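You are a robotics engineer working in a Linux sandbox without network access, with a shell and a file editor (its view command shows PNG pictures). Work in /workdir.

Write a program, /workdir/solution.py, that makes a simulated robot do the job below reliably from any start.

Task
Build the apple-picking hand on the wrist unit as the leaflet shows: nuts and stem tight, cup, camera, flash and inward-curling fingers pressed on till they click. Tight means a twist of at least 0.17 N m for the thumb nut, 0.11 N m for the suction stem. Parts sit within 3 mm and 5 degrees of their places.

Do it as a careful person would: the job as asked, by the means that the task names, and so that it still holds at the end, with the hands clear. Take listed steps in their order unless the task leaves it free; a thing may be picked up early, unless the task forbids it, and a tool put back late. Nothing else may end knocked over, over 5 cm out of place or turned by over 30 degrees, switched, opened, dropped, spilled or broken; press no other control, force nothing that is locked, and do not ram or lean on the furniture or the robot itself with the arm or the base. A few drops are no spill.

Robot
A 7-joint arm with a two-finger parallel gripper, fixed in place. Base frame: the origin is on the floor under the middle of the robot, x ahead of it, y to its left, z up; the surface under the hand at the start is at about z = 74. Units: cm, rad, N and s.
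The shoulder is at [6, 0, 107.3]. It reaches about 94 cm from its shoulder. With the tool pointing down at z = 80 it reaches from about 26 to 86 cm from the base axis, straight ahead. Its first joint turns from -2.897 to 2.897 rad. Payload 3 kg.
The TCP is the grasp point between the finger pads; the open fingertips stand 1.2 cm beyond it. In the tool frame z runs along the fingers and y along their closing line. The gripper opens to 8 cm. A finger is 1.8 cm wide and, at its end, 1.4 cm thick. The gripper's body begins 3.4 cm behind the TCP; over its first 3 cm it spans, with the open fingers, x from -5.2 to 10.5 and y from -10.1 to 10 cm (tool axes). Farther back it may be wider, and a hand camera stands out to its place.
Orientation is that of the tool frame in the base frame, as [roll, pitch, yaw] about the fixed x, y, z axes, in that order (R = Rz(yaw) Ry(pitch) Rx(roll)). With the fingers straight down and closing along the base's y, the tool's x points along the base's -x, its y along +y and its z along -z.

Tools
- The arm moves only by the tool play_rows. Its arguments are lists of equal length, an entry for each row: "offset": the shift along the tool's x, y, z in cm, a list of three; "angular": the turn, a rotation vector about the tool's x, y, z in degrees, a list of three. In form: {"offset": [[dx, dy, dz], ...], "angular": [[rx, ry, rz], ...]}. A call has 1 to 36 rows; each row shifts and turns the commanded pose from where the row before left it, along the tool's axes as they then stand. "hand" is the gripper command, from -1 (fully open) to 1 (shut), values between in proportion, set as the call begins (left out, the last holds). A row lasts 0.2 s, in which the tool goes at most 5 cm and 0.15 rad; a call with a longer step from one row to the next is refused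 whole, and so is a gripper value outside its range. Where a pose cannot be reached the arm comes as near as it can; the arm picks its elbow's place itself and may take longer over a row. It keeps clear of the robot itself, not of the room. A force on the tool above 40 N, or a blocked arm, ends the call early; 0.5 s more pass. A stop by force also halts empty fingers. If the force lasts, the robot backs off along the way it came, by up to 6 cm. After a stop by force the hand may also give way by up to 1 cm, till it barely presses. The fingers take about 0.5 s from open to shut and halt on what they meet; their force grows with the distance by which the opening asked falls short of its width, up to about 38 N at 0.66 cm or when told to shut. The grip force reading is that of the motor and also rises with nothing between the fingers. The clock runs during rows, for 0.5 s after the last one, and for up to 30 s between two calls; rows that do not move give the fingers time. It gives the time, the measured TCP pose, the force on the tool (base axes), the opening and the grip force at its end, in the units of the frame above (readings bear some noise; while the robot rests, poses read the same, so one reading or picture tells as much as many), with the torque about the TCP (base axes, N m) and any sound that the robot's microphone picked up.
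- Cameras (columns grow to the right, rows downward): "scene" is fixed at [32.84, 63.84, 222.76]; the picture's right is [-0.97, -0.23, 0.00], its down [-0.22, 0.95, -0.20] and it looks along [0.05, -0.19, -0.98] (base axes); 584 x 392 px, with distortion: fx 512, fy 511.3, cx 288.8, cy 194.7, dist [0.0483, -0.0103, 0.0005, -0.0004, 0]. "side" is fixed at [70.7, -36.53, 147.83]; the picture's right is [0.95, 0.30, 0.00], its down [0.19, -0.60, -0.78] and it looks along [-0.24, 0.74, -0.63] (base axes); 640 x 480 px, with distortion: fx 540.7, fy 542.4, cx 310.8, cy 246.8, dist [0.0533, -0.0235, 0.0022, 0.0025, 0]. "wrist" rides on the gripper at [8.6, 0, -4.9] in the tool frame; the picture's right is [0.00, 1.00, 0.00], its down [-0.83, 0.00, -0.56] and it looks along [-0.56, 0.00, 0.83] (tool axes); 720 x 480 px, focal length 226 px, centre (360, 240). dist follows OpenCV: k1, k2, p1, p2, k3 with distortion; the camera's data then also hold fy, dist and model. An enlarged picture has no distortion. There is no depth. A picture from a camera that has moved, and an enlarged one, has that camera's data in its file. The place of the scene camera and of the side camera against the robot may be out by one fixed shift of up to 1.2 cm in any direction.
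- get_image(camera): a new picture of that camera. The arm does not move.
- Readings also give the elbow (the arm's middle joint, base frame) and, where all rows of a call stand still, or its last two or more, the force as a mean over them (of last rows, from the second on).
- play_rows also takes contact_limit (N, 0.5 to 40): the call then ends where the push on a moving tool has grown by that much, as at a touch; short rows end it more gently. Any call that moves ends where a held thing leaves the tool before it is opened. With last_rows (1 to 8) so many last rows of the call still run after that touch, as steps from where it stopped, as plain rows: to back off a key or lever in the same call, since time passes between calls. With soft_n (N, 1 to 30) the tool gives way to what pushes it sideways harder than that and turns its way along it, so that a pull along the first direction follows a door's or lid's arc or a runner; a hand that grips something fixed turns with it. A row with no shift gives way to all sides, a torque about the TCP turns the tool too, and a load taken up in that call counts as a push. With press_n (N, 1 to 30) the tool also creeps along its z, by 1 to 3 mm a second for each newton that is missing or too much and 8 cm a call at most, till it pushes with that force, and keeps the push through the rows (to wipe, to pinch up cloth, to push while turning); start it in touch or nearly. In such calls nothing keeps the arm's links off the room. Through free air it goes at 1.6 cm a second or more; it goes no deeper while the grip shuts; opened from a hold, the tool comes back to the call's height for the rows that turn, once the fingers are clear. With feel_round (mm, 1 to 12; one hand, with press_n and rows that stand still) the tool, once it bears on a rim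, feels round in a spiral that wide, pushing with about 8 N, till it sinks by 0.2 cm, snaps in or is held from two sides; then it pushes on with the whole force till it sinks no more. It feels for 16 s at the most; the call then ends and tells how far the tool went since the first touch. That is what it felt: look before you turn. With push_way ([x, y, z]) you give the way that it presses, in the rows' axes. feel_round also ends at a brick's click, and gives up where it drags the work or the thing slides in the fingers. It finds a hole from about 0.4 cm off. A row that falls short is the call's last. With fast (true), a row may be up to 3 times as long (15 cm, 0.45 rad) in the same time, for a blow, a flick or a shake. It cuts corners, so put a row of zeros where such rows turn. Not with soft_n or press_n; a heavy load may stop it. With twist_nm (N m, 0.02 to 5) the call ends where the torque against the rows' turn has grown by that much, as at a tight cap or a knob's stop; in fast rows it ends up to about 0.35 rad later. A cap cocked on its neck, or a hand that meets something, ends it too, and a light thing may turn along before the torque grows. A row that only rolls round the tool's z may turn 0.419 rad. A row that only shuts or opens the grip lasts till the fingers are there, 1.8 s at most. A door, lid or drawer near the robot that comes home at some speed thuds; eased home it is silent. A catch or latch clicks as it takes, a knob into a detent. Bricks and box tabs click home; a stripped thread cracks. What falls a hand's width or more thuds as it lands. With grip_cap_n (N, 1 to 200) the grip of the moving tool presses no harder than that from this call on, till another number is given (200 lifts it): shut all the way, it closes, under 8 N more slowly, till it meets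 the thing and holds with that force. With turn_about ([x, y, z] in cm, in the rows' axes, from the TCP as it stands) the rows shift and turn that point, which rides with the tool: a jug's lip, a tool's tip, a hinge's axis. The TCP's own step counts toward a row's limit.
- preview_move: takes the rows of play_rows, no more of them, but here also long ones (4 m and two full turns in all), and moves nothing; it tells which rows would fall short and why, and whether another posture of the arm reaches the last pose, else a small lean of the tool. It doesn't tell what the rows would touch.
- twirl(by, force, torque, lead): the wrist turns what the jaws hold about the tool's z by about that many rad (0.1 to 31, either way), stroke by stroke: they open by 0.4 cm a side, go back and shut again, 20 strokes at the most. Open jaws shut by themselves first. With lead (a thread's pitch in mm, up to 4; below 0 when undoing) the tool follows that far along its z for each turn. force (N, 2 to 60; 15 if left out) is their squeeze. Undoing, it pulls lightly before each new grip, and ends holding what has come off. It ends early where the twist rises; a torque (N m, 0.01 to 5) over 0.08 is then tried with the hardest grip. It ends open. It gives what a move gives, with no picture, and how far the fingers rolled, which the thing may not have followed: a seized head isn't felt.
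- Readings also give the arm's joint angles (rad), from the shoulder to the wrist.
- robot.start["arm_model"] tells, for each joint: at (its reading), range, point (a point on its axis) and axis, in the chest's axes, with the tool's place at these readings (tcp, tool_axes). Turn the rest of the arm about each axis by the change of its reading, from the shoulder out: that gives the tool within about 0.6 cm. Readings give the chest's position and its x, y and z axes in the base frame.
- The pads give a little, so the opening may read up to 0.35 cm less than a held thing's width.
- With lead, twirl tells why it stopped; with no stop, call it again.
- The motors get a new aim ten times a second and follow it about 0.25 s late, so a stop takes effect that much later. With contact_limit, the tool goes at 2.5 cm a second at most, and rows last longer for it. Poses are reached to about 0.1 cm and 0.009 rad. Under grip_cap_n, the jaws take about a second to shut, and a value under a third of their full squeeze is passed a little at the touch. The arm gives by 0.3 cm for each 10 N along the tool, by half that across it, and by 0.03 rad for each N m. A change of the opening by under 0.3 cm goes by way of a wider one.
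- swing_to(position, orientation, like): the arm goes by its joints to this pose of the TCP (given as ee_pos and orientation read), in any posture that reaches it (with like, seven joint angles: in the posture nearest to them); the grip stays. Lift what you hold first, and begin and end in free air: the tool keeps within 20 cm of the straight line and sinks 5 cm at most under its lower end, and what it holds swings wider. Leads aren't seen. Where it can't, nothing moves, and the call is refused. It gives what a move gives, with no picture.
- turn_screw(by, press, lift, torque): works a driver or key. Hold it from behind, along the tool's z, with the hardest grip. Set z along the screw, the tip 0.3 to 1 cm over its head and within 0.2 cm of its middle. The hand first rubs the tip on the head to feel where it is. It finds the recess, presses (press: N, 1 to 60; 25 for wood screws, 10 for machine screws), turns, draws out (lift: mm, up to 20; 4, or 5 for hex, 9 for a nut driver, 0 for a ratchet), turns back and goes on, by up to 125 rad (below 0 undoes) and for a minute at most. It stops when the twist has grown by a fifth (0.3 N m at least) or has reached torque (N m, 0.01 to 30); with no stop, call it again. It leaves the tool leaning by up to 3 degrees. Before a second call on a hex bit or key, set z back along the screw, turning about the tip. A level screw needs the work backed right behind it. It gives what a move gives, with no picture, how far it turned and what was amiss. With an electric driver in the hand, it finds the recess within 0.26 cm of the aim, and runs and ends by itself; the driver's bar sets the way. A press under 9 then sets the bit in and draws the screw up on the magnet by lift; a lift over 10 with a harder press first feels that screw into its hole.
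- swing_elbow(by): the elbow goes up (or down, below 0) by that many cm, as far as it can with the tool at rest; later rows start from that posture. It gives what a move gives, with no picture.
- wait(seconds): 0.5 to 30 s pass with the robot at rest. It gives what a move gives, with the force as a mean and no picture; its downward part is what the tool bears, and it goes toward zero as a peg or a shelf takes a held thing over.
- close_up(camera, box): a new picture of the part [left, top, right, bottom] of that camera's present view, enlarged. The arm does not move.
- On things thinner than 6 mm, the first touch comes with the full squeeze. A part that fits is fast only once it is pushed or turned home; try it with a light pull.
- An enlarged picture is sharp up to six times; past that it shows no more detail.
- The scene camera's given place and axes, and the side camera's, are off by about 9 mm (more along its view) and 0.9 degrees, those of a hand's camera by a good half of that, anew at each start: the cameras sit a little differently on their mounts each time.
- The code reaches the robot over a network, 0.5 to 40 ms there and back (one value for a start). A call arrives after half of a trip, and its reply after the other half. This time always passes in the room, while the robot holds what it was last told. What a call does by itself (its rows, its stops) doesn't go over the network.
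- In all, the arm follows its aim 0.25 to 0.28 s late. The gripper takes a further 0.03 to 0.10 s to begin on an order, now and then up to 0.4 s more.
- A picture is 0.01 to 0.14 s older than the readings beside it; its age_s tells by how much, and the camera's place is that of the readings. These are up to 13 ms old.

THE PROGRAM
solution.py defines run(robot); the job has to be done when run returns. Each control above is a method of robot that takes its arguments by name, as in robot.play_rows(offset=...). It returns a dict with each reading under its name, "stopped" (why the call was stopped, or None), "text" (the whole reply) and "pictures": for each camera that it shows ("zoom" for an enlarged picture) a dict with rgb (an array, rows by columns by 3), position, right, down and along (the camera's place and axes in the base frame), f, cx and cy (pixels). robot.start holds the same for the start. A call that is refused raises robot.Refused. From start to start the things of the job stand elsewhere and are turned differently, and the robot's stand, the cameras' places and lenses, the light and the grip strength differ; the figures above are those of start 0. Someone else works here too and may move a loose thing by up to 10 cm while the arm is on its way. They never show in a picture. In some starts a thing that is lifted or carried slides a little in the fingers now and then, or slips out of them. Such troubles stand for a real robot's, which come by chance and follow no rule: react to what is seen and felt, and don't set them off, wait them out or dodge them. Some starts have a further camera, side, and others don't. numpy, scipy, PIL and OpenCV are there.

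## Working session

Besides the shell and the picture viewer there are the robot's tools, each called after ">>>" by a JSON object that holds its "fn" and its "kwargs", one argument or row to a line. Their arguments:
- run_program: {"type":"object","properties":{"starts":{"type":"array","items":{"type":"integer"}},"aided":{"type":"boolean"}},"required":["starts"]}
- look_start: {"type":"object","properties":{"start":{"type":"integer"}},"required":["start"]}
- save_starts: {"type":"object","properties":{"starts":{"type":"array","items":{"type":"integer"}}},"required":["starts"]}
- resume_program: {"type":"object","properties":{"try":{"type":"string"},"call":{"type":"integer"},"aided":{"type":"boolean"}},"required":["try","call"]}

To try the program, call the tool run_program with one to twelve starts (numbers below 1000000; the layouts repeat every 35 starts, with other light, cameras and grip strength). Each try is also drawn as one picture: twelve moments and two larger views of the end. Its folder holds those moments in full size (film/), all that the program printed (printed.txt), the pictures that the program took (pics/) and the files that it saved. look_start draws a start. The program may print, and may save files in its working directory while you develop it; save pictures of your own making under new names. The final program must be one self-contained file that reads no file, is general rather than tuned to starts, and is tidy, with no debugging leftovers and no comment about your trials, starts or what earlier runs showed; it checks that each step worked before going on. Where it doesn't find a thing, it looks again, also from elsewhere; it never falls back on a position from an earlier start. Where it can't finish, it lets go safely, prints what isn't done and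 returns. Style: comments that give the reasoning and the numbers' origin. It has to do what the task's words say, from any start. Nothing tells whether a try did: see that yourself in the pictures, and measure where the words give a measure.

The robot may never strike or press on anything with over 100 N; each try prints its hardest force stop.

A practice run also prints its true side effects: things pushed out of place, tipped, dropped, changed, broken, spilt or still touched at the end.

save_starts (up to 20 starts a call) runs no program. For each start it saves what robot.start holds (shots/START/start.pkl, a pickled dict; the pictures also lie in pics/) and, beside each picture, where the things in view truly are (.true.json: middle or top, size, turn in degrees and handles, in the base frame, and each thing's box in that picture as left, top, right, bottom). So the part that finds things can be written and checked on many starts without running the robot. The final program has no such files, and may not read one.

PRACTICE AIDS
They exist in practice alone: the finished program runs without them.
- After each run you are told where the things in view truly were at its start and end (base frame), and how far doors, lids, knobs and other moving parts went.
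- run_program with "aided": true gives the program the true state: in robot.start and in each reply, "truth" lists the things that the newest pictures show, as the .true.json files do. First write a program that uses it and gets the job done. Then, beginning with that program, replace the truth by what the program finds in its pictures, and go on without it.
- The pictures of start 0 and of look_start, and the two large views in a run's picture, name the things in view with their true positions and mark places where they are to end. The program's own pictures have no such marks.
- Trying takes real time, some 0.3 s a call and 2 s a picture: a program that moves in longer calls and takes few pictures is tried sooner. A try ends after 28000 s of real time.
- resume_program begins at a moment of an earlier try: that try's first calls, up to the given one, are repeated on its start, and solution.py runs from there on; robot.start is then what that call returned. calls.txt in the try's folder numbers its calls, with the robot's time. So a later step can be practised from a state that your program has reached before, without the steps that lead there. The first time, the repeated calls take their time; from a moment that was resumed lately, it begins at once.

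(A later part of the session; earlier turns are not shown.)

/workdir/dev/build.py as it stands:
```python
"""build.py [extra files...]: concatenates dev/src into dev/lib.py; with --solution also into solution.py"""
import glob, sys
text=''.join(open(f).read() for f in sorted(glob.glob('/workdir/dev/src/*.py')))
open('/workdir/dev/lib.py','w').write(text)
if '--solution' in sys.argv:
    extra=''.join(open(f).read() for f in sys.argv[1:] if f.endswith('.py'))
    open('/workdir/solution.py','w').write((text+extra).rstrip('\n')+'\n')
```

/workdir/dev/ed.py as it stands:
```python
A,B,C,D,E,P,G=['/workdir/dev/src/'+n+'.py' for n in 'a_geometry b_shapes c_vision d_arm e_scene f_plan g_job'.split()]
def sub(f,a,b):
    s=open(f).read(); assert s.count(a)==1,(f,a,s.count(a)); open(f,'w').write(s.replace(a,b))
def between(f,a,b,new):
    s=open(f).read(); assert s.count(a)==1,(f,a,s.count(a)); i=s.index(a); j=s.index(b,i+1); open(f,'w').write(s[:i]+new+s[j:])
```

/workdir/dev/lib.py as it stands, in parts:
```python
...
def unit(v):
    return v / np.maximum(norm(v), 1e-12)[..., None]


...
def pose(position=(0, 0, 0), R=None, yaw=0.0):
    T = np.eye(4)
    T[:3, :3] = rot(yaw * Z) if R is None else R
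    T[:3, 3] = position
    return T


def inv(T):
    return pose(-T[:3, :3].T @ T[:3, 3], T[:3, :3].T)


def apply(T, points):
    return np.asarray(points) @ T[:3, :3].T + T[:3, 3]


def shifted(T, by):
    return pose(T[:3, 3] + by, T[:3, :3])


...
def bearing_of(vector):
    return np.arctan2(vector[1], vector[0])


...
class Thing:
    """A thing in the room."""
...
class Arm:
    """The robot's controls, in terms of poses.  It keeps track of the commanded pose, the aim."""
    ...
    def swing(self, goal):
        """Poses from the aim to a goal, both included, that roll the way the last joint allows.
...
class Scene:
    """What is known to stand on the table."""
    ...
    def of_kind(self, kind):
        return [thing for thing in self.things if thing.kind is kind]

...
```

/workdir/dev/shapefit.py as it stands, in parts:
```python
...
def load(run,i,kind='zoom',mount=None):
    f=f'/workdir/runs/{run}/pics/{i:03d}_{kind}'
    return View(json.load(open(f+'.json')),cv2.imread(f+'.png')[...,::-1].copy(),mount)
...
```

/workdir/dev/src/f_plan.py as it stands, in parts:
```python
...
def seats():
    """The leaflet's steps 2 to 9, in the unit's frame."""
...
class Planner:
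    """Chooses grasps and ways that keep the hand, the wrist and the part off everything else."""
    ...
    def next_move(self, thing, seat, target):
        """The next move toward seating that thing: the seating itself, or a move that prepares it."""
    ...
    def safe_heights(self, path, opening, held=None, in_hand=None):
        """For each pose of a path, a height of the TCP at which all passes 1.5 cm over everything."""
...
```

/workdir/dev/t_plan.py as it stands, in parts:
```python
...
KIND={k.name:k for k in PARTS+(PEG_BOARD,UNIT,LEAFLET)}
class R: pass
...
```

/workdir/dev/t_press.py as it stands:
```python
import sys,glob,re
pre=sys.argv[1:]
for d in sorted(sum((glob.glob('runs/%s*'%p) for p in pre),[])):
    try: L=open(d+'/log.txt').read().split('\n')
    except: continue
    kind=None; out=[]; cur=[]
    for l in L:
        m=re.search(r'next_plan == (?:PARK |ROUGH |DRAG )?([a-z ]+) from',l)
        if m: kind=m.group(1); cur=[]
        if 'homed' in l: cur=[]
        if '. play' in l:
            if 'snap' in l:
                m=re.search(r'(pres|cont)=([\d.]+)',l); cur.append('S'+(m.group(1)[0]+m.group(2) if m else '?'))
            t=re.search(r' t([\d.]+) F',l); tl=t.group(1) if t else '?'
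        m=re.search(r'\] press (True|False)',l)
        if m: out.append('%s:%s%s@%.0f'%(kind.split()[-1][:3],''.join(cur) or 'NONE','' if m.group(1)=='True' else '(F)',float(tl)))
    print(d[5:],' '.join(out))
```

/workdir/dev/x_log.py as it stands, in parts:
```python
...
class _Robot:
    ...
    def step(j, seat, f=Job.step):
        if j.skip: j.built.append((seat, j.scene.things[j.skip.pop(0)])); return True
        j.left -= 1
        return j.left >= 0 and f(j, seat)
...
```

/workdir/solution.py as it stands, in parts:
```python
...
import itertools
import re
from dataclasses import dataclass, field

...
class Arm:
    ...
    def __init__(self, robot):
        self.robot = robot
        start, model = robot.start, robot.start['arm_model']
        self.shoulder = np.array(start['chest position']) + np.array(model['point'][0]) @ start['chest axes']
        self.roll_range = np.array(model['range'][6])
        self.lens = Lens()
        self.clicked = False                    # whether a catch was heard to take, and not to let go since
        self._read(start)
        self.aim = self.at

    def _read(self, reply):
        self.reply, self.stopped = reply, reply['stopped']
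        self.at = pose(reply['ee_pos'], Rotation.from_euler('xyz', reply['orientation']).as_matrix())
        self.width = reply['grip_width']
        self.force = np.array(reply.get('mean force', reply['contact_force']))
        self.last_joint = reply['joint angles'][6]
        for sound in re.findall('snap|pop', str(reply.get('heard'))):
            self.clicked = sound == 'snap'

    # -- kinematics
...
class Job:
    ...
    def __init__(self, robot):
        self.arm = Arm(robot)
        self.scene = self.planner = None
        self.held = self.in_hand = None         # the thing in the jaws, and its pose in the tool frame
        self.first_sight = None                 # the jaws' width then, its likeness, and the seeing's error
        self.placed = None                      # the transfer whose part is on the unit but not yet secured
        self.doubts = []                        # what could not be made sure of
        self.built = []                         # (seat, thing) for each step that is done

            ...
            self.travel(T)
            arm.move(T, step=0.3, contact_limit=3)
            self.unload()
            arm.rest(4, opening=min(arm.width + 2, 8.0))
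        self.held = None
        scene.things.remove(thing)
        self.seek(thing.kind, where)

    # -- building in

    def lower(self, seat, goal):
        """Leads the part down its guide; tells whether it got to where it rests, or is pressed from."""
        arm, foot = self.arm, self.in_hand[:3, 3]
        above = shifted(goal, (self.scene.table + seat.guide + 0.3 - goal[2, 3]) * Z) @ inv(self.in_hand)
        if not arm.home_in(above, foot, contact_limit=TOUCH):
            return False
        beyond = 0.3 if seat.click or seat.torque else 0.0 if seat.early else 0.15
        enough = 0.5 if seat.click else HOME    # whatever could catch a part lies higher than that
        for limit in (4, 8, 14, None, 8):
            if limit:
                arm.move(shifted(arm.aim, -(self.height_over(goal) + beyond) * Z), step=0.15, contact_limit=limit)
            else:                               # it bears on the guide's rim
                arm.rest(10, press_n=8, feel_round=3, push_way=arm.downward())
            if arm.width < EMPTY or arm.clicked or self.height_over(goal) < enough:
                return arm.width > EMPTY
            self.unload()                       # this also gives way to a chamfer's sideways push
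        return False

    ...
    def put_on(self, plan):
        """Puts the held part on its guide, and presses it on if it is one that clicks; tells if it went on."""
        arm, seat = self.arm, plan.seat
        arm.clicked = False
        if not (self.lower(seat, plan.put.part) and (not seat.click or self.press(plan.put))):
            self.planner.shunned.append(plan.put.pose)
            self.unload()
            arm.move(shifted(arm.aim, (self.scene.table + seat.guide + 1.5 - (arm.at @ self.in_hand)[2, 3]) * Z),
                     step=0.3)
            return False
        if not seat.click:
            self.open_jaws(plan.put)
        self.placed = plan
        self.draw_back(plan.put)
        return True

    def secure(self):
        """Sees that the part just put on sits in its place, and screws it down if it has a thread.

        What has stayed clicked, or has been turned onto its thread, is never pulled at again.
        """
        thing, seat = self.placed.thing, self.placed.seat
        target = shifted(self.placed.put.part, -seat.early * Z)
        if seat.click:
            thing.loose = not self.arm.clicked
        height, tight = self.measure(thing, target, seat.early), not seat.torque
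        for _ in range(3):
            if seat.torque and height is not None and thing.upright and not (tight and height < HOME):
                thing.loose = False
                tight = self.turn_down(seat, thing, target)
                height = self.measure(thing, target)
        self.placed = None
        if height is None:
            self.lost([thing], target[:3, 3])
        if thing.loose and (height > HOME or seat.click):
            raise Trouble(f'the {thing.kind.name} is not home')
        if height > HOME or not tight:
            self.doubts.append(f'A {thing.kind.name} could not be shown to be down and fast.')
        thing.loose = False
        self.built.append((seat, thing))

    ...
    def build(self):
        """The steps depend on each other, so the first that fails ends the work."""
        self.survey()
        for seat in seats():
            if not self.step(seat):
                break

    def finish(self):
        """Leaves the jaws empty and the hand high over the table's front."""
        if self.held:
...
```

```bash
cd /workdir; python3 dev/t_press.py 026; grep -c " pop" runs/026*/log.txt; sed -n 60,204p dev/src/b_shapes.py; ls /workdir /workdir/dev | head -120 | tr '\n' ' '
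```

```text
026_start38 cup:Sp20@0 cam:S?@0 hea:Sp20@15 fin:Sp20@1 fin:Sp20@0 fin:Sp20@0
026_start51 cup:Sp20@1 cam:Sp20@0 hea:Sp20@0 fin:Sp20@1 fin:Sp20@0 fin:Sp20@0
026_start52 cup:Sp20@0 cam:Sp20@0 hea:Sp20@2 fin:Sp20@0 fin:Sp20@15 fin:Sp20@30
026_start54 cup:Sp20@15 cam:Sp20@0 hea:Sp20@13 fin:Sp20@1 fin:Sp20@0 fin:Sp20@0
runs/026_start38/log.txt:0
runs/026_start51/log.txt:0
runs/026_start52/log.txt:0
runs/026_start54/log.txt:0
                 + [(cylinder(0.45, BOARD[2], 2.1, at=(x, 0), n=8), ANY) for x in (-6, 0, 6)], step=0.14)


def finger_shape():
    """A square socket and a blade of four straight pieces that curls toward -x."""
    knots = ((1.96, -0.37, 0.6), (4.55, 0.31, 1.29), (7.03, 0.5, 1.5), (9.22, -0.1, 0.9), (10.83, -1.2, -0.2))
    blade = [box(inner, outer, -0.89, 0.89, z, z) for z, inner, outer in knots]
    pad = [box(inner - 0.28, inner, -0.85, 0.85, z, z) for z, inner, _ in knots[2:]]
    return Shape([(slab(0.99, 0.99, 0, 1.96), PALE)]
                 + [(np.r_[a, b], PALE) for a, b in zip(blade, blade[1:])]
                 + [(np.r_[a, b], GREEN) for a, b in zip(pad, pad[1:])])


@dataclass(eq=False)
class Kind:
    """A kind of thing.

    fold:  how many turns about its z look the same; 0 for a round thing.
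    lies:  the directions that may point down when it has fallen over.
    holds: where the jaws may take it: (middle of the zone, closing line, width, how unwelcome).
    """
    name: str
    shape: Shape
    colour: int
    count: int = 1
    fold: int = 1
    lies: tuple = ()
    holds: tuple = ()

    def set_down(self, R):
        """Its pose in that attitude, touching level ground with its middle over the origin."""
        return pose(-np.r_[R[:2] @ self.shape.middle, (self.shape.corners @ R[2]).min()], R)

    def rest(self, down):
        """Its pose on level ground, on the side of its hull that faces about that way."""
        normals = ConvexHull(self.shape.corners).equations[:, :3]
        normal = normals[np.argmax(normals @ unit(np.array(down, float)))]
        return self.set_down(np.eye(3) if normal[2] < -0.999 else rot_onto(normal, -Z))

    def twins(self):
        """The turns about its z that leave it the same."""
        return yaws(self.fold or 24)


def hold(z, width, x=0.0, line=Y, cost=0.0):
    return np.array([x, 0, z]), unit(np.array(line, float)), width, cost


UNIT = Kind('wrist unit', unit_shape(), DARK)
LEAFLET = Kind('leaflet', leaflet_shape(), PALE)
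PEG_BOARD = Kind('peg board', board_shape(), WARM, fold=2)

GEAR = Kind('drive gear', Shape([(cylinder(1.84, 0, 1.54), WARM), hole(0.63, 1.54)]), WARM,
            fold=0, lies=(X,), holds=(hold(0.8, 3.68),))
KNUCKLE = Kind('knuckle block', Shape([
    (box(-1.79, -0.17, -0.97, 0.97, 0, 1.6), BLUE), (box(-0.17, 1.79, -0.97, 0.97, 0, 2.4), BLUE),
    (np.r_[slab(0.5, 0.58, 2.4, 3.6, 0.8), slab(0.37, 0.45, 3.8, 3.8, 0.8)], PALE)]), BLUE,
    count=3, lies=(Y, -Y, X, -X, (-0.7, 0, 0.7)),
    holds=(hold(1.5, 1.94, x=0.8), hold(1.0, 3.58, line=X, cost=2.0)))
COVER = Kind('three-armed cover', Shape(
    [(cylinder(3.16, 0, 0.58, n=32), PALE), (cylinder(1.37, 0.58, 2.2), PALE), hole(0.665, 2.2)]
    + turned((0, TURN / 3, 2 * TURN / 3), [(box(2.5, 4.3, -0.89, 0.89, 0, 0.58), PALE),
                                           (cylinder(1.01, 0, 0.58, at=(STUD_CIRCLE, 0), n=16), PALE),
                                           hole(0.365, 0.58, (STUD_CIRCLE, 0))])), PALE,
    fold=3, lies=(Z,),
    holds=(*(hold(1.45, 2.74, line=heading(a * DEG)) for a in range(0, 60, 15)),
           hold(0.29, 2.02, x=STUD_CIRCLE, cost=6.0)))
NUT = Kind('thumb nut', Shape([(cylinder(0.62, 0, 1.13, n=16), WARM), (cylinder(1.22, 1.13, 2.46), RED),
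                               hole(0.3, 2.46)]), RED,
           count=3, fold=0, lies=(X, (0.88, 0, -0.47), Z), holds=(hold(1.8, 2.44),))
STEM = Kind('suction stem', Shape([(lathe((1.19, 0), (1.19, 2.1), (1.1, 2.19)), WARM),
                                   (lathe((0.45, 2.19), (0.45, 3.0), (0.33, 3.16), n=16), WARM)]), WARM,
            fold=0, lies=(X,), holds=(hold(1.2, 2.38),))
CUP = Kind('suction cup', Shape([(cylinder(0.98, 0, 1.1), GREEN),
                                 (lathe((0.98, 1.1), (1.7, 1.56), (0.98, 1.9)), GREEN),
                                 (lathe((0.98, 1.9), (1.8, 2.25), (0.98, 2.55)), GREEN),
                                 (lathe((0.98, 2.43), (1.8, 2.85), (1.8, 2.93)), GREEN)]), GREEN,
           fold=0, lies=(Z, X, (0.9, 0, -0.42)), holds=(hold(2.4, 3.6), hold(0.5, 1.96, cost=2.0)))
FLASH = Kind('flash head', Shape([(cylinder(1.39, 0, 3.2), WARM), (cylinder(1.09, 3.2, 3.27), PALE)]), WARM,
             fold=0, lies=(X, Z), holds=(hold(2.0, 2.78),))
CAMERA = Kind('fruit camera', Shape([(slab(1.25, 2.17, 0, 3.0), DARK)] + [
    solid for y in (-1.1, 1.1)
    for solid in ((cylinder(0.72, 3.0, 3.32, at=(0, y), n=16), ANY), hole(0.53, 3.32, (0, y)))]), DARK,
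    fold=2, lies=(X, Y, Z), holds=(hold(2.0, 4.34), hold(2.0, 2.5, line=X)))
FINGER = Kind('curved finger', finger_shape(), PALE, count=3, lies=(Y, -Y, (1, 0, -0.07), -X),
              holds=(hold(9.4, 1.78, x=0.2), hold(8.1, 1.78, x=0.6, cost=0.5), hold(5.8, 1.78, x=0.9, cost=1.0),
                     hold(5.0, 0.99, x=0.84, line=(1, 0, -0.08), cost=2.0),
                     hold(1.0, 1.98, cost=5.0), hold(1.0, 1.98, line=X, cost=5.0)))

PARTS = (KNUCKLE, NUT, CUP, FLASH, GEAR, STEM, CAMERA, COVER, FINGER)


def jaw_corners(opening):
    """The two jaws in the tool frame: a tip that carries the pad, and a shank that flares."""
    h = opening / 2
    tip = np.r_[box(-0.9, 0.9, h, h + 1.45, 1.2, 1.2), box(-0.95, 0.95, h, h + 1.6, -0.65, -0.65)]
    shank = np.r_[box(-0.95, 0.95, h + 0.1, h + 1.6, -0.65, -0.65), box(-1.05, 1.05, h + 0.1, h + 2.7, -3.5, -2.3)]
    return [corners * (1, side, 1) for side in (1, -1) for corners in (tip, shank)]


def hand_corners():
    """The gripper's body, the box on its back, and the hand camera on its strut."""
    camera = apply(pose((9.3, 0, -6.5), rot(-34 * DEG * Y)), slab(1.35, 1.35, -1.35, 1.35))
    return [np.r_[slab(2.1, 10.2, -3.4, -3.4), slab(3.1, 10.4, -11.3, -8)],
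            box(-5.2, -2, -1.7, 1.7, -8.6, -5), camera,
            np.r_[slab(0.6, 0.6, -7.6, -6.4, 9), slab(0.6, 0.6, -13, -10.5, 2.5)]]


@dataclass(eq=False)
class Thing:
    """A thing in the room."""
    kind: Kind
    pose: np.ndarray
    loose: bool = False     # a part that isn't built in yet
    parked: int = 0         # how often it has been put on a free spot

    @property
    def place(self):
        return self.pose[:3, 3]

    @property
    def middle(self):
        return apply(self.pose, self.kind.shape.middle)

    @property
    def corners(self):
        return apply(self.pose, self.kind.shape.corners)

    @property
    def skin(self):
        return apply(self.pose, self.kind.shape.skin)

    @property
    def upright(self):
        return self.pose[2, 2] > np.cos(10 * DEG)

    def sides(self):
        """The rests in which a fallen thing may be laid on a side, beginning with the one it is in."""
        sides = [down for down in self.kind.lies if abs(down[2]) < 0.5 and not self.upright]
        return [self.kind.rest(down) for down in sorted(sides, key=lambda down: self.pose[2, :3] @ down)]

    def distance(self, points):
        return self.kind.shape.distances(apply(inv(self.pose), points)).min(1)


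/workdir: __pycache__ bak dev pics runs shots solution.py start0  /workdir/dev: ba0.py base0.py build.py dbg.py e2.py ed.py exp1.py exp2.py fit_parts.py fit_parts2.py fit_unit.py fit_unit2.py geo.py lib.py lint.py mc.py mk_scenes.py mont.py odd.sh rv.py scene2.pkl scene3.pkl scene6.pkl scenes.pkl shapefit.py show.sh src t_a.py t_b.py t_cal.py t_dir.py t_drop.py t_drop2.py t_drop3.py t_fall.py t_low.py t_mc.py t_plan.py t_press.py t_prof.py t_q7.py t_rum.py t_seq.py t_stats.py t_survey.py t_sv.py t_swing.py t_tw2.py t_tw3.py t_unit.py t_v.py t_x.py tw.py unit.pkl unit2.pkl units.pkl x_drop.py x_drop2.py x_elbow.py x_exp.py x_force.py x_log.py x_logforce.py x_mix.py x_survey.py 
```

```bash
cd /workdir; grep -B14 -A22 "passed its limit" runs/026_start54/log.txt | cut -c1-200
```

```text
[542 864/1132]   off [-0.12 -0.02  0.13]
[543 864/1134]     . play offs=1 -> [-9.67 -0.03  7.28] y179.9 t0.4 F [1.9 2.6 1.1] Tz 0.02 w 4.38 q7 1.67 q3 -0.08    
[544 864/1135]     . play offs=4 hand=-0.48 -> [-9.63 -0.13  7.21] y179.9 t0.4 F [ 0.11  0.31 -0.11] Tz -0.02 w 5.98 q7 1.67 q3 -0.08    
[545 866/1138]     . play offs=4 hand=1.0 -> [-9.6  -0.05  7.23] y179.8 t0.4 F [1.21 1.92 0.05] Tz -0.04 w 4.35 q7 1.67 q3 -0.07    
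[546 868/1140]     . play offs=5 pres=20 -> [-9.64 -0.01  7.11] y179.8 t0.1 F [-2.5  -3.02 16.78] Tz 0.02 w 4.34 q7 1.67 q3 -0.07 snap   
[547 869/1141]     . play offs=1 -> [-9.64 -0.01  7.11] y179.8 t0.1 F [ 1.3 -0.6 12.4] Tz -0.02 w 4.34 q7 1.67 q3 -0.07    
[548 870/1143]     . play offs=4 hand=-0.48 -> [-9.64 -0.01  7.12] y179.8 t0.1 F [-0.04  0.08  0.12] Tz -0.03 w 5.96 q7 1.67 q3 -0.07    
[548 872/1143] press True (0s)
[549 872/1145]     . play offs=1 cont=5 -> [-9.54 -0.21 10.39] y179.8 t0.1 F [ 1.3  0.  -0.5] Tz 0.02 w 5.96 q7 1.67 q3 -0.08    
[549 874/1145] transfer  (0s)
[550 874/1146] measure fruit camera h=0.1 [-9.61  0.02  4.6 ] y-179.9 t0.0 d=[ 0.08 -0.05  0.  ] 0.82/1.0 (0s)
[550 874/1146] secure  (0s)
[550 874/1146] next_plan == flash head from [27.47 -7.83  0.  ] y45.0 t0.0 grasp [0.  0.  3.2] lean 0/0 cost 0.4+1.5+0.1 open 4.4 laden 1 to [9.7 0.  4.6] y150.0 t0.0 (0s)
[551 874/1147]     . play offs=2 -> [-9.54 -0.38 13.69] y179.8 t0.1 F [ 0.4  0.2 -0.4] Tz -0.02 w 5.96 q7 1.68 q3 -0.08    
[552 875/1148]     . play offs=11 hand=-0.09 -> [ 2.38 -2.69 16.03] y170.7 t0.3 F [ 0.2 -0.6 -0.6] Tz 0.01 w 4.31 q7 1.62 q3 -0.15  STOP stopped in row 5: the force on the tool passed its limit at 40 
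[552 877/1148] take TROUBLE stopped while travelling: stopped in row 5: the force on the tool passed its limit at 40 N (the readings are from after the stop); the commanded pose is now the measured on
[552 877/1148] transfer TROUBLE stopped while travelling: stopped in row 5: the force on the tool passed its limit at 40 N (the readings are from after the stop); the commanded pose is now the measure
[552 877/1148] next_plan == flash head from [27.47 -7.83  0.  ] y-30.0 t0.0 grasp [-0.08  0.    2.29] lean 15/15 cost 0.1+1.8+1.6 open 4.4 laden 1 to [9.7 0.  4.6] y150.0 t0.0 (0s)
[553 877/1149]     . play offs=1 -> [ 2.47 -2.64 17.3 ] y170.7 t0.2 F [ 0.2  0.1 -0.6] Tz 0.03 w 4.31 q7 1.62 q3 -0.15    
[554 878/1153]     . play offs=23 hand=-0.09 -> [28.5  -8.26 13.75] y-15.2 t14.7 F [ 0.3 -0.2  0.7] Tz -0.01 w 4.31 q7 -1.90 q3 0.39    
[555 883/1154] forget_moved [] 0.86/1.0 0.62/0.8 0.57/0.8 (0s)
[556 883/1156]     . play offs=2 cont=5 -> [28.68 -7.88  6.18] y-15.2 t14.7 F [ 0.   0.1 -0.2] Tz 0.00 w 4.31 q7 -1.91 q3 0.34    
[557 887/1157] refit flash head True [-0.01  0.08  0.  ] 0.0 0.81/1.0
[558 887/1158]     . play offs=1 cont=5 -> [28.26 -7.86  4.98] y-14.6 t15.0 F [1.  0.3 0.5] Tz 0.00 w 4.31 q7 -1.92 q3 0.35    
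[559 888/1159]     . play offs=1 cont=5 -> [27.84 -7.83  3.56] y-14.8 t15.0 F [0.4 0.5 0.1] Tz -0.03 w 4.31 q7 -1.92 q3 0.34    
[560 889/1159]     . play offs=1 cont=5 -> [27.47 -8.    2.24] y-15.2 t15.1 F [ 0.5 -0.2  0.1] Tz -0.02 w 4.31 q7 -1.91 q3 0.34    
[560 890/1159] homed True [-0.01 -0.2  -0.05]
[561 890/1161]     . play offs=4 grip=200 hand=1.0 -> [27.46 -8.02  2.23] y-15.2 t15.1 F [ 0.07 -0.15  0.45] Tz -0.01 w 2.66 q7 -1.91 q3 0.34    
[563 892/1165]     . play offs=1 cont=5 -> [27.26 -8.16  6.08] y-15.2 t15.1 F [ 0.1  0.  -0.9] Tz -0.01 w 2.66 q7 -1.90 q3 0.36    
[563 894/1165] take vs plan [-0.18 -0.01 -0.01] [0. 0. 0.] bias [ 0.1   0.   -0.14] [-0.   -0.91 -0.  ] 0.70/1.0 0.72/1.0 (0s)
[564 894/1166]     . play offs=4 -> [27.25 -8.12 14.92] y-15.2 t15.1 F [ 0.5 -0.3 -0.8] Tz -0.01 w 2.66 q7 -1.89 q3 0.41    
[565 895/1167]     . play offs=1 -> [27.15 -8.14 16.96] y-15.2 t15.1 F [0.1 0.1 0.3] Tz -0.03 w 2.66 q7 -1.89 q3 0.41    
[566 896/1168]     . swin by=40 -> [27.14 -8.13 16.97] y-15.2 t15.1 F [ 0.   0.1 -0.6] Tz -0.02 w 2.66 q7 -1.89 q3 0.41    
[567 897/1170]     . swin posi=[65.12, 19.5, 90.72] orie=[3.14, 0.26, -1.05] like=[0.26, 0.45, 0.0, 1.87, 0.33, 0.91, -2.04] -> [27.24 -8.16 16.74] y-15.3 t15.0 F [0.  0.4 0.3] Tz 0.04 w 2.66 q7 -2.04
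[568 898/1173]     . play offs=6 -> [ 9.85 -0.29 14.98] y-29.7 t15.1 F [ 0.   1.2 -0.2] Tz 0.00 w 2.66 q7 -1.52 q3 0.07    
[569 900/1176]     . play offs=2 cont=5 -> [ 9.9  -0.05  9.48] y-30.3 t15.1 F [ 0.2 -0.6  0.2] Tz 0.01 w 2.66 q7 -1.56 q3 0.06    
[570 903/1177] hold flash head foot [ 0.02  0.   -0.  ] turn [-0.   -1.92  0.  ] 0.71/1.0 0.74/1.0
[570 903/1177] carry  (0s)
[571 903/1178]     . play offs=1 cont=5 -> [ 9.9  -0.01  9.17] y-29.8 t12.9 F [-0.2  1.   0.3] Tz -0.01 w 2.66 q7 -1.53 q3 0.03    
```

```bash
cd /workdir; sed -n 110,300p dev/src/f_plan.py; cat dev/t_plan.py | head -40; grep -n "^ *55[0-3]\b" runs/026_start54/calls.txt | cut -c1-900
```

```text
                if askew < 0.8 and depth > 0.4 and 0.8 < risk < 7:
                    cost = 3 * askew + 2.5 / max(breadth, 0.3) + 3 * max(0, 1.1 - depth) + 0.5 * risk
                    found.append(Grasp(T @ pose((low + high) / 2 * Y), high - low, cost, rough=True))
    return found


def tips(kind, rest, line):
    """The poses, tipped about a line, in which a part may be let go and will drop into that rest.

    Its weight must still be rising 10 degrees farther on.  Each pose is given in the
    frame of the resting part, with a cost that grows with the angle and the fall.
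    """
    found = [(pose(), 0.0)]
    for step in (10 * DEG, -10 * DEG):
        poses = [kind.set_down(rest[:3, :3] @ rot(k * step * line)) for k in range(9)]
        heights = [apply(T, kind.shape.centre)[2] for T in poses]
        for k in itertools.takewhile(lambda k: heights[k - 1] < heights[k] < heights[k + 1], range(1, 8)):
            found.append((inv(poses[0]) @ poses[k], 0.7 * k + 2 * (heights[k] - heights[0])))
    return found


@functools.cache
def hand_skin(opening):
    return Shape([(corners, ANY) for corners in jaw_corners(opening) + hand_corners()], step=0.5).skin


@functools.lru_cache(2000)
def swept_hand(narrowest, widest, sweep):
    """The space that the hand takes with its jaws between two openings, moving by sweep in its own axes."""
    solids = [np.r_[a, b] for a, b in zip(jaw_corners(narrowest), jaw_corners(widest))] + hand_corners()
    return Solids([np.r_[corners, corners + sweep] for corners in solids])


def legs(way):
    """Start and run of each leg of a way out, which leads through its offsets and then straight up."""
    corners = [np.zeros(3), *way, way[-1] + 15 * Z]
    return [(a, b - a) for a, b in zip(corners, corners[1:])]


def link_balls(T, posture):
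    """Balls (middles, radii) that cover the wrist and the forearm, whose end bulges 13 cm to the left."""
    ends = [apply(T, -15 * Z), posture.hub, apply(T, -26 * Z), (posture.hub + posture.wrist) / 2]
    forearm = [posture.wrist + (posture.elbow - posture.wrist) * t for t in (0, 0.15, 0.3, 0.45, 0.6)]
    bulge = [middle + 7.5 * posture.zero[:, 1] for middle in forearm[:3]]
    return np.array(ends + forearm + bulge), np.array([5.5, 6, 6, 6.5] + [7.5] * 5 + [6] * 3)


def lean_of(tools):
    """How far tool poses are from pointing straight down."""
    return np.arccos(np.clip(-tools[..., 2, 2], -1, 1))


def lean_cost(lean):
    return 3 * lean + 0.7 * (lean > 0.1)


class Obstacles:
    """The skins of some things near a place, and the table."""

    def __init__(self, things, near, table=-np.inf):
        points = np.concatenate([np.c_[thing.skin, np.full(len(thing.skin), LEAFLET_MARGIN * (thing.kind is LEAFLET))]
                                 for thing in things] + [np.zeros((0, 4))])
        close = norm((points[:, :3] - near)[:, :2]) < 24
        self.points, self.margins = points[close, :3], points[close, 3]
        self.coarse = points[thinned(points[:, :3], 2.0), :3]
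        self.table = table

    def _gap(self, solids, T, margins=0.0, enough=-np.inf):
        """The least distance of the points from those solids.  A sample is tried first for one under enough."""
        lowest = apply(T, solids.corners)[:, 2].min()
        for stride in (23, 1):
            i = stride * np.flatnonzero(self.points[::stride, 2] > lowest - 1)
            p = apply(inv(T), self.points[i])
            near = ((p > solids.corners.min(0) - 1.5) & (p < solids.corners.max(0) + 1.5)).all(1)
            gap = (solids.distances(p[near]) - margins - self.margins[i[near], None]).min(initial=1.0)
            if gap < enough:
                break
        return gap

    def hand_gap(self, T, narrowest, widest, way):
        """The room that is left round the hand on that way out, beyond its margins."""
        hand = swept_hand(narrowest, widest, (0, 0, 0))
        gap = min(apply(T, hull.points)[:, 2].min() - self.table - margin
                  for hull, margin in zip(hand.hulls, HAND_MARGINS))
        for start, run in legs(way):
            if gap > 0:
                hand = swept_hand(narrowest, widest, tuple(np.round(run @ T[:3, :3], 1)))
                gap = min(gap, self._gap(hand, shifted(T, start), HAND_MARGINS, enough=0))
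        return gap

    def lets_out(self, thing, way):
        """Whether a part gets out that way, coming no nearer to anything than it is."""
        shape, T = thing.kind.shape, thing.pose
        least = min(0.15, self._gap(shape, T) - 0.08)
        if least < -0.35 and thing.upright:     # a peg sticks in it, and that leads straight up
            return len(way) == 1
        return all(self._gap(Solids([np.r_[hull.points, hull.points + run @ T[:3, :3]] for hull in shape.hulls]),
                             shifted(T, start)) > least for start, run in legs(way))

    def links_clear(self, T, posture):
        middles, radii = link_balls(T, posture)
        high = self.coarse[self.coarse[:, 2] > (middles[:, 2] - radii).min() - 1]
        return (middles[:, 2] - radii > self.table + 0.5).all() and (norm(high[:, None] - middles) > radii + 1).all()

    def hides(self, point, eye):
        to_eye, p = eye - point, self.points - point
        share = np.clip(p @ to_eye / (to_eye @ to_eye), 0, 1)
        return (norm(p - share[:, None] * to_eye) < 0.4).any()


@dataclass
class End:
    """The hand at one end of a transfer, the part in it and at rest, and the open and laden hand's ways out."""
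    pose: np.ndarray
    part: np.ndarray
    opening: float
    way_open: list
    way_laden: list
    cost: float
    rest: np.ndarray = None


@dataclass
class Transfer:
    thing: Thing
    grasp: Grasp
    pick: End
    put: End
    seat: Seat = None       # None where the part is only set down elsewhere


@dataclass
class Drag:
    """The shut jaws, in that pose, bear on a part's top and draw it along the run."""
    thing: Thing
    pose: np.ndarray
    run: np.ndarray


@dataclass
class Site:
    """Where a part is picked or put: its poses that serve alike, what is round it, its own ways out.

    The hand may lean up to lean there.  On the table the part may be let go a little tipped.
    """
    kind: Kind
    poses: np.ndarray
    around: Obstacles
    ways: list
    lean: float
    picking: bool
    tipping: bool = False
    known_tips: dict = field(default_factory=dict)

    def stances(self, grasp):
        """For each pose and tip that the lean allows: the cost, the part at rest and the part in the hand."""
        line = tuple(grasp.pose[:3, 1])
        if line not in self.known_tips:
            self.known_tips[line] = tips(self.kind, self.poses[0], np.array(line)) if self.tipping else [(pose(), 0)]
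        found = []
        for tip, cost in self.known_tips[line]:
            parts = self.poses @ tip
            leans = lean_of(parts @ grasp.pose)
            found += [(cost + lean_cost(leans[k]), self.poses[k], parts[k]) for k in np.flatnonzero(leans < self.lean)]
        return found


class Planner:
    """Chooses grasps and ways that keep the hand, the wrist and the part off everything else."""

    def __init__(self, scene, arm):
        self.scene, self.arm = scene, arm
        self.shunned = []   # tool poses that have gone wrong

    def _end(self, site, part, T, grasp):
        """The hand at T on the part in that pose, if there is room for it."""
        around, back = site.around, -T[:3, 2]
        ways = [[4 * Z]] if back[2] > 0.99 else [[4 * back], [4 * Z], [4 * unit(back * (1, 1, 0))]]
        laden = next((way for way in site.ways if around.hand_gap(T, grasp.width, grasp.width, way) > 0), None)
        if laden is None or not around.links_clear(T, self.arm.posture(T[:3, 3], T[:3, 2])):
            return None
        thing = Thing(site.kind, part)
        itself = Obstacles([thing], thing.place)
        cost = (len(laden) > 1) + (site.picking and around.hides(thing.middle, apply(T, (8.6, 0, -9))))
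        best = None
        for spare, way in itertools.product((1.6, 0.8), ways):
            opening = min(grasp.width + spare, 8.0)
            gap = around.hand_gap(T, opening, opening, way)
            end = End(T, part, opening, way, laden, cost + 3 * max(0, 0.4 - gap) + 0.5 * (site.picking and spare < 1))
            if gap > 0 and (not best or end.cost < best.cost - 0.1) and itself.hand_gap(T, opening, opening, way) > 0:
                best = end
from dbg import *
U=pickle.load(open('dev/units.pkl','rb'))
KIND={k.name:k for k in PARTS+(PEG_BOARD,UNIT,LEAFLET)}
class R: pass
def scene_of(st):
    r=R(); r.start=pickle.load(open(f'/workdir/shots/{st}/start.pkl','rb')); arm=Arm(r)
    if os.path.exists(f'dev/scene{st}.pkl') and st!=0:
        sc=pickle.load(open(f'dev/scene{st}.pkl','rb')); S=Scene(Thing(UNIT,sc[0][1])); S.outline=sc[-1]
        S.things+=[Thing(KIND[n],T,KIND[n] in PARTS) for n,T in sc[1:-1]]; return S,arm
    S=Scene(Thing(UNIT,U[st] if st else pose((44.57,44.58,74),yaw=-45*DEG))); S.things.append(Thing(LEAFLET,S.unit.pose@pose((5,22.5,0))))
    S.outline=ConvexHull(apply(S.unit.pose,box(-55,55,-26,34,0,1))[:,:2]).equations
    for t in truth(st):
        k=KIND.get(t['name'])
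        if k is None: continue
        T=pose(yaw=(t['yaw']+(150 if k is COVER else 0))*DEG)
        if t['tilt']>20: T=T@k.rest(X if st==11 else -X)
        c=np.array(t['centre'])-apply(T,k.shape.middle if k is not COVER else np.zeros(3)); c[2]=t['foot_top_z'][0]
        S.things.append(Thing(k,shifted(T,c),k in PARTS))
    return S,arm
if __name__=='__main__':
  for st in map(int,sys.argv[1:]):
    S,arm=scene_of(st); P=Planner(S,arm); t0=time.time(); out=[]
    for seat in seats():
        target=S.unit.pose@seat.pose
        for n in range(5):
            t1=time.time()
            thing=min((t for t in S.of_kind(seat.kind) if t.loose),key=lambda t:norm(t.place-S.unit.place))
            plan=P.next_move(thing,seat,target)
            if plan is None: out.append(f'FAIL {seat.kind.name} {thing.place} r={norm(thing.place[:2]-[6,0]):.0f} u={apply(inv(S.unit.pose),thing.place)}'); thing.loose=False; thing.pose=target; break
            tl=[np.degrees(np.arccos(min(1,-e.pose[2,2]))) for e in (plan.pick,plan.put)]; c=plan.grasp.cost+plan.pick.cost+plan.put.cost
            if c>5 or not plan.seat or time.time()-t1>8: out.append('%s%s g%.1f c%.1f+%.1f+%.1f t%.0f/%.0f%s %.0fs'%('' if plan.seat else 'PARK ',plan.thing.kind.name.split()[-1],plan.grasp.pose[2,3],plan.grasp.cost,plan.pick.cost,plan.put.cost,*tl,' slide'*(len(plan.pick.way_laden)>1),time.time()-t1))
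            plan.thing.pose=target if plan.seat else plan.put.rest; plan.thing.parked+=1
            if plan.seat: plan.thing.loose=False; break
        else: out.append('LOOP '+seat.kind.name); thing.loose=False; thing.pose=target
    print(st,'%.0fs'%(time.time()-t0),' | '.join(out),flush=True)
550:550 874.2 s close_up
551:551 875.4 s play_rows
552:552 876.9 s play_rows
553:553 877.9 s play_rows
```

```bash
cd /workdir; sed -n '/def safe_heights/,$p' dev/src/f_plan.py; cat > dev/t_tr.py <<'E'
import sys; sys.path.insert(0,'dev')
from t_plan import *
run,st,k=sys.argv[1],int(sys.argv[2]),int(sys.argv[3])
d=pickle.load(open(f'runs/{run}/dev.pkl','rb')); ck=d['ck'][k]
r=R(); r.start=pickle.load(open(f'/workdir/shots/{st}/start.pkl','rb')); arm=Arm(r)
T=[Thing(KIND[n],p,l) for n,p,l in ck['things']]; S=Scene(T[0]); S.things=T; S.outline=ck['outline']; P=Planner(S,arm); arm.aim=ck['aim']; arm.last_joint=1.67
seat=seats()[k]; th=[t for t in S.of_kind(seat.kind) if t.loose][0]
plan=P.next_move(th,seat,S.unit.pose@seat.pose); end=plan.pick
path=arm.swing(shifted(end.pose,end.way_open[-1])); h=P.safe_heights(path,5.96,None,None)
print(ck['call'])
for p,z in zip(path,h): print(apply(inv(S.unit.pose),p[:3,3]).round(1),round(np.degrees(bearing_of((inv(S.unit.pose)@p)[:3,0]))),round(z-S.table,1))
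E
export OMP_NUM_THREADS=1 OPENBLAS_NUM_THREADS=1; python3 dev/t_tr.py 026_start54 19 11
```

```text
    def safe_heights(self, path, opening, held=None, in_hand=None):
        """For each pose of a path, a height of the TCP at which all passes 1.5 cm over everything."""
        scene, cell, half = self.scene, 0.5, 200
        origin = scene.unit.place[:2] - half * cell

        def cells(points):
            return tuple(np.clip((points[:, :2] - origin) / cell, 0, 2 * half - 1).astype(int).T)

        # The floor of this map lies over any part, since one may have been moved unseen,
        # and a part that is lost may have come to stand on any other.
        tops = np.full((2 * half, 2 * half), scene.table + TALLEST, np.float32)
        lost = max([kind.shape.corners[:, 2].max() for kind in scene.missing() if kind in PARTS], default=0)
        for thing in scene.besides(held):
            np.maximum.at(tops, cells(thing.skin), thing.skin[:, 2] + lost * (thing.kind in PARTS))
        tops = cv2.dilate(tops, cv2.getStructuringElement(cv2.MORPH_ELLIPSE, (11, 11))) + 1.5
        carried = np.r_[hand_skin(round(opening * 2) / 2), apply(in_hand, held.kind.shape.skin) if held else [Z]]
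        underside = np.r_[lathe((0.9, -0.45), (0.5, -0.9), n=12), [-Z]]
        heights = []
        for T in path:
            middles, radii = link_balls(T, self.arm.posture(T[:3, 3], T[:3, 2]))
            points = np.r_[apply(T, carried), (middles[:, None] + radii[:, None, None] * underside).reshape(-1, 3)]
            heights.append(T[2, 3] + (tops[cells(points)] - points[:, 2]).max())
        return np.array(heights)


550
[-9.6 -0.2 10.4] 180 13.5
[-7.5 -0.6 10.2] 178 13.5
[-5.4 -1.1 10. ] 177 17.2
[-3.4 -1.5  9.9] 175 17.3
[-1.3 -1.9  9.7] 174 17.3
[ 0.7 -2.3  9.5] 172 17.3
[ 2.8 -2.8  9.3] 170 17.3
[ 4.8 -3.2  9.2] 169 13.5
[ 6.9 -3.6  9. ] 167 13.5
[ 9.  -4.   8.8] 165 13.5
[11.  -4.5  8.6] 163 13.5
[13.1 -4.9  8.4] 162 13.5
[15.1 -5.3  8.3] 160 13.5
[17.2 -5.7  8.1] 158 13.5
[19.2 -6.1  7.9] 157 13.5
[21.3 -6.6  7.7] 155 13.5
[23.4 -7.   7.6] 153 13.5
[25.4 -7.4  7.4] 152 13.5
[27.5 -7.8  7.2] 150 13.5
```

```bash
cd /workdir; for f in $(grep -l "passed its limit" runs/01[6-9]*/log.txt runs/02[0-5]*/log.txt); do echo == $f; grep -B3 "STOP.*passed its limit" $f | cut -c1-150; done; grep -l "stops so far" runs/02*/* 2>/dev/null | head
```

```text
== runs/017_start16/log.txt
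[970 1414/2345]     . play offs=5 hand=1.0 -> [ 0.64 -0.27 29.85] y-151.5 t0.2 F [ 0.11  0.14 -0.25] Tz 0.00 w 0.01 q7 0.82    
[971 1416/2347] DROPPED curved finger from [ 0.95 -0.08 20.51] y-150.2 t0.2 to ['[-0.06  4.66 13.62] y45.0 t0', '[ 0.93 -0.15 20.22] y164.0 t0', '[23.
[971 1416/2347] transfer TROUBLE dropped on purpose
[972 1416/2347]     . play offs=8 hand=-1.0 -> [ 0.75  0.35 22.35] y-160.9 t4.4 F [ 0.1 -0.9  1.9] Tz 0.03 w 8.00 q7 0.84  STOP stopped in row 4: the 
== runs/024_start45/log.txt
[434 648/589]     . play offs=1 cont=5 -> [-0.08 -4.92 12.03] y-60.0 t0.3 F [-0.2 -0.8 -0.2] Tz -0.02 w 2.35 q7 -0.66 q3 0.14    
[435 648/590]     . play offs=1 cont=5 -> [-0.06 -4.96 11.59] y-60.0 t0.4 F [ 0.7  0.2 -0.9] Tz -0.02 w 2.35 q7 -0.66 q3 0.14    
[435 649/590] homed True [-0.11 -0.07  0.02]
[436 649/593]     . play offs=10 cont=4 -> [-0.02 -4.86 10.46] y-60.0 t0.2 F [-0.2  0.9  1. ] Tz -0.02 w 2.35 q7 -0.65 q3 0.13  STOP stopped in row 9:
== runs/025_start52/log.txt
[609 929/834]     . play offs=1 cont=5 -> [-27.66 -25.07   3.82] y15.1 t45.2 F [-0.1 -0.1  0.4] Tz -0.01 w 3.57 q7 -0.59 q3 -0.45    
[610 930/835]     . play offs=1 cont=5 -> [-26.86 -24.62   2.89] y15.1 t45.2 F [ 0.4 -0.2 -0.1] Tz 0.06 w 3.57 q7 -0.58 q3 -0.45    
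[610 931/835] homed True [-0.04  0.06 -0.17]
[611 931/835]     . play offs=4 grip=200 hand=1.0 -> [-26.94 -24.62   3.08] y15.8 t45.1 F [-1.27 -0.69  3.23] Tz 0.02 w 2.39 q7 -0.60 q3 -0.45  STOP s
```

```bash
cd /workdir/dev; cat > e2.py <<'E'
from ed import *
sub(P,'''        """For each pose of a path, a height of the TCP at which all passes 1.5 cm over everything."""
''','''        """For each pose of a path, a height of the TCP at which all passes 1.5 cm over everything.

        The arm rounds off corners over about a row, so each height holds for two poses either side.
        """
''')
sub(P,"        return np.array(heights)\n","        return np.array([max(heights[max(0, k - 2):k + 3]) for k in range(len(heights))])\n")
sub(A,"import re\n","")
sub(D,"        self.clicked = False                    # whether a catch was heard to take, and not to let go since\n",
      "        self.catches = 0                        # how many were heard to snap shut, less those that popped open\n")
sub(D,"""        for sound in re.findall('snap|pop', str(reply.get('heard'))):
            self.clicked = sound == 'snap'
""","""        sounds = str(reply.get('heard'))
        self.catches += sounds.count('snap') - sounds.count('pop')
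""")
s=open(G).read()
s=s.replace("        arm.clicked = False\n","        self.catches_before = arm.catches\n").replace("self.arm.clicked","self.clicked").replace("arm.clicked","self.clicked")
open(G,'w').write(s)
sub(G,"        self.doubts = []  ","        self.catches_before = 0                 # how many were shut when that part came\n        self.doubts = []  ")
sub(G,"""    # -- building in

""","""    # -- building in

    @property
    def clicked(self):
        return self.arm.catches > self.catches_before

""")
sub(G,"""            if not self.step(seat):
                break
""","""            if not self.step(seat):
                break
        if self.arm.catches < sum(seat.click for seat, _ in self.built):
            self.doubts.append('A part that had clicked was heard to come loose again.')
""")
E
python3 e2.py; cd ..; grep -n "clicked\|catches" dev/src/*.py | cut -c1-170; python3 dev/build.py --solution; python3 dev/lint.py | grep -v "unused  undefined  shadows"; cp solution.py bak/clean_1520.py; python3 dev/build.py --solution dev/x_log.py
```

```text
dev/src/d_arm.py:37:        self.catches = 0                        # how many were heard to snap shut, less those that popped open
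dev/src/d_arm.py:48:        self.catches += sounds.count('snap') - sounds.count('pop')
dev/src/g_job.py:20:        self.catches_before = 0                 # how many were shut when that part came
dev/src/g_job.py:218:        """Picks the part up.  One that catches on something is put back."""
dev/src/g_job.py:354:    def clicked(self):
dev/src/g_job.py:355:        return self.arm.catches > self.catches_before
dev/src/g_job.py:370:            if arm.width < EMPTY or self.clicked or self.height_over(goal) < enough:
dev/src/g_job.py:376:        """Presses ever harder till the part has clicked, and stays so when the jaws open; tells whether it does.
dev/src/g_job.py:383:            if not self.clicked:
dev/src/g_job.py:386:            if self.clicked:
dev/src/g_job.py:467:        self.catches_before = arm.catches
dev/src/g_job.py:483:        What has stayed clicked, or has been turned onto its thread, is never pulled at again.
dev/src/g_job.py:488:            thing.loose = not self.clicked
dev/src/g_job.py:572:        if self.arm.catches < sum(seat.click for seat, _ in self.built):
dev/src/g_job.py:573:            self.doubts.append('A part that had clicked was heard to come loose again.')
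never read: ['_']
long: [] lines 2288
```

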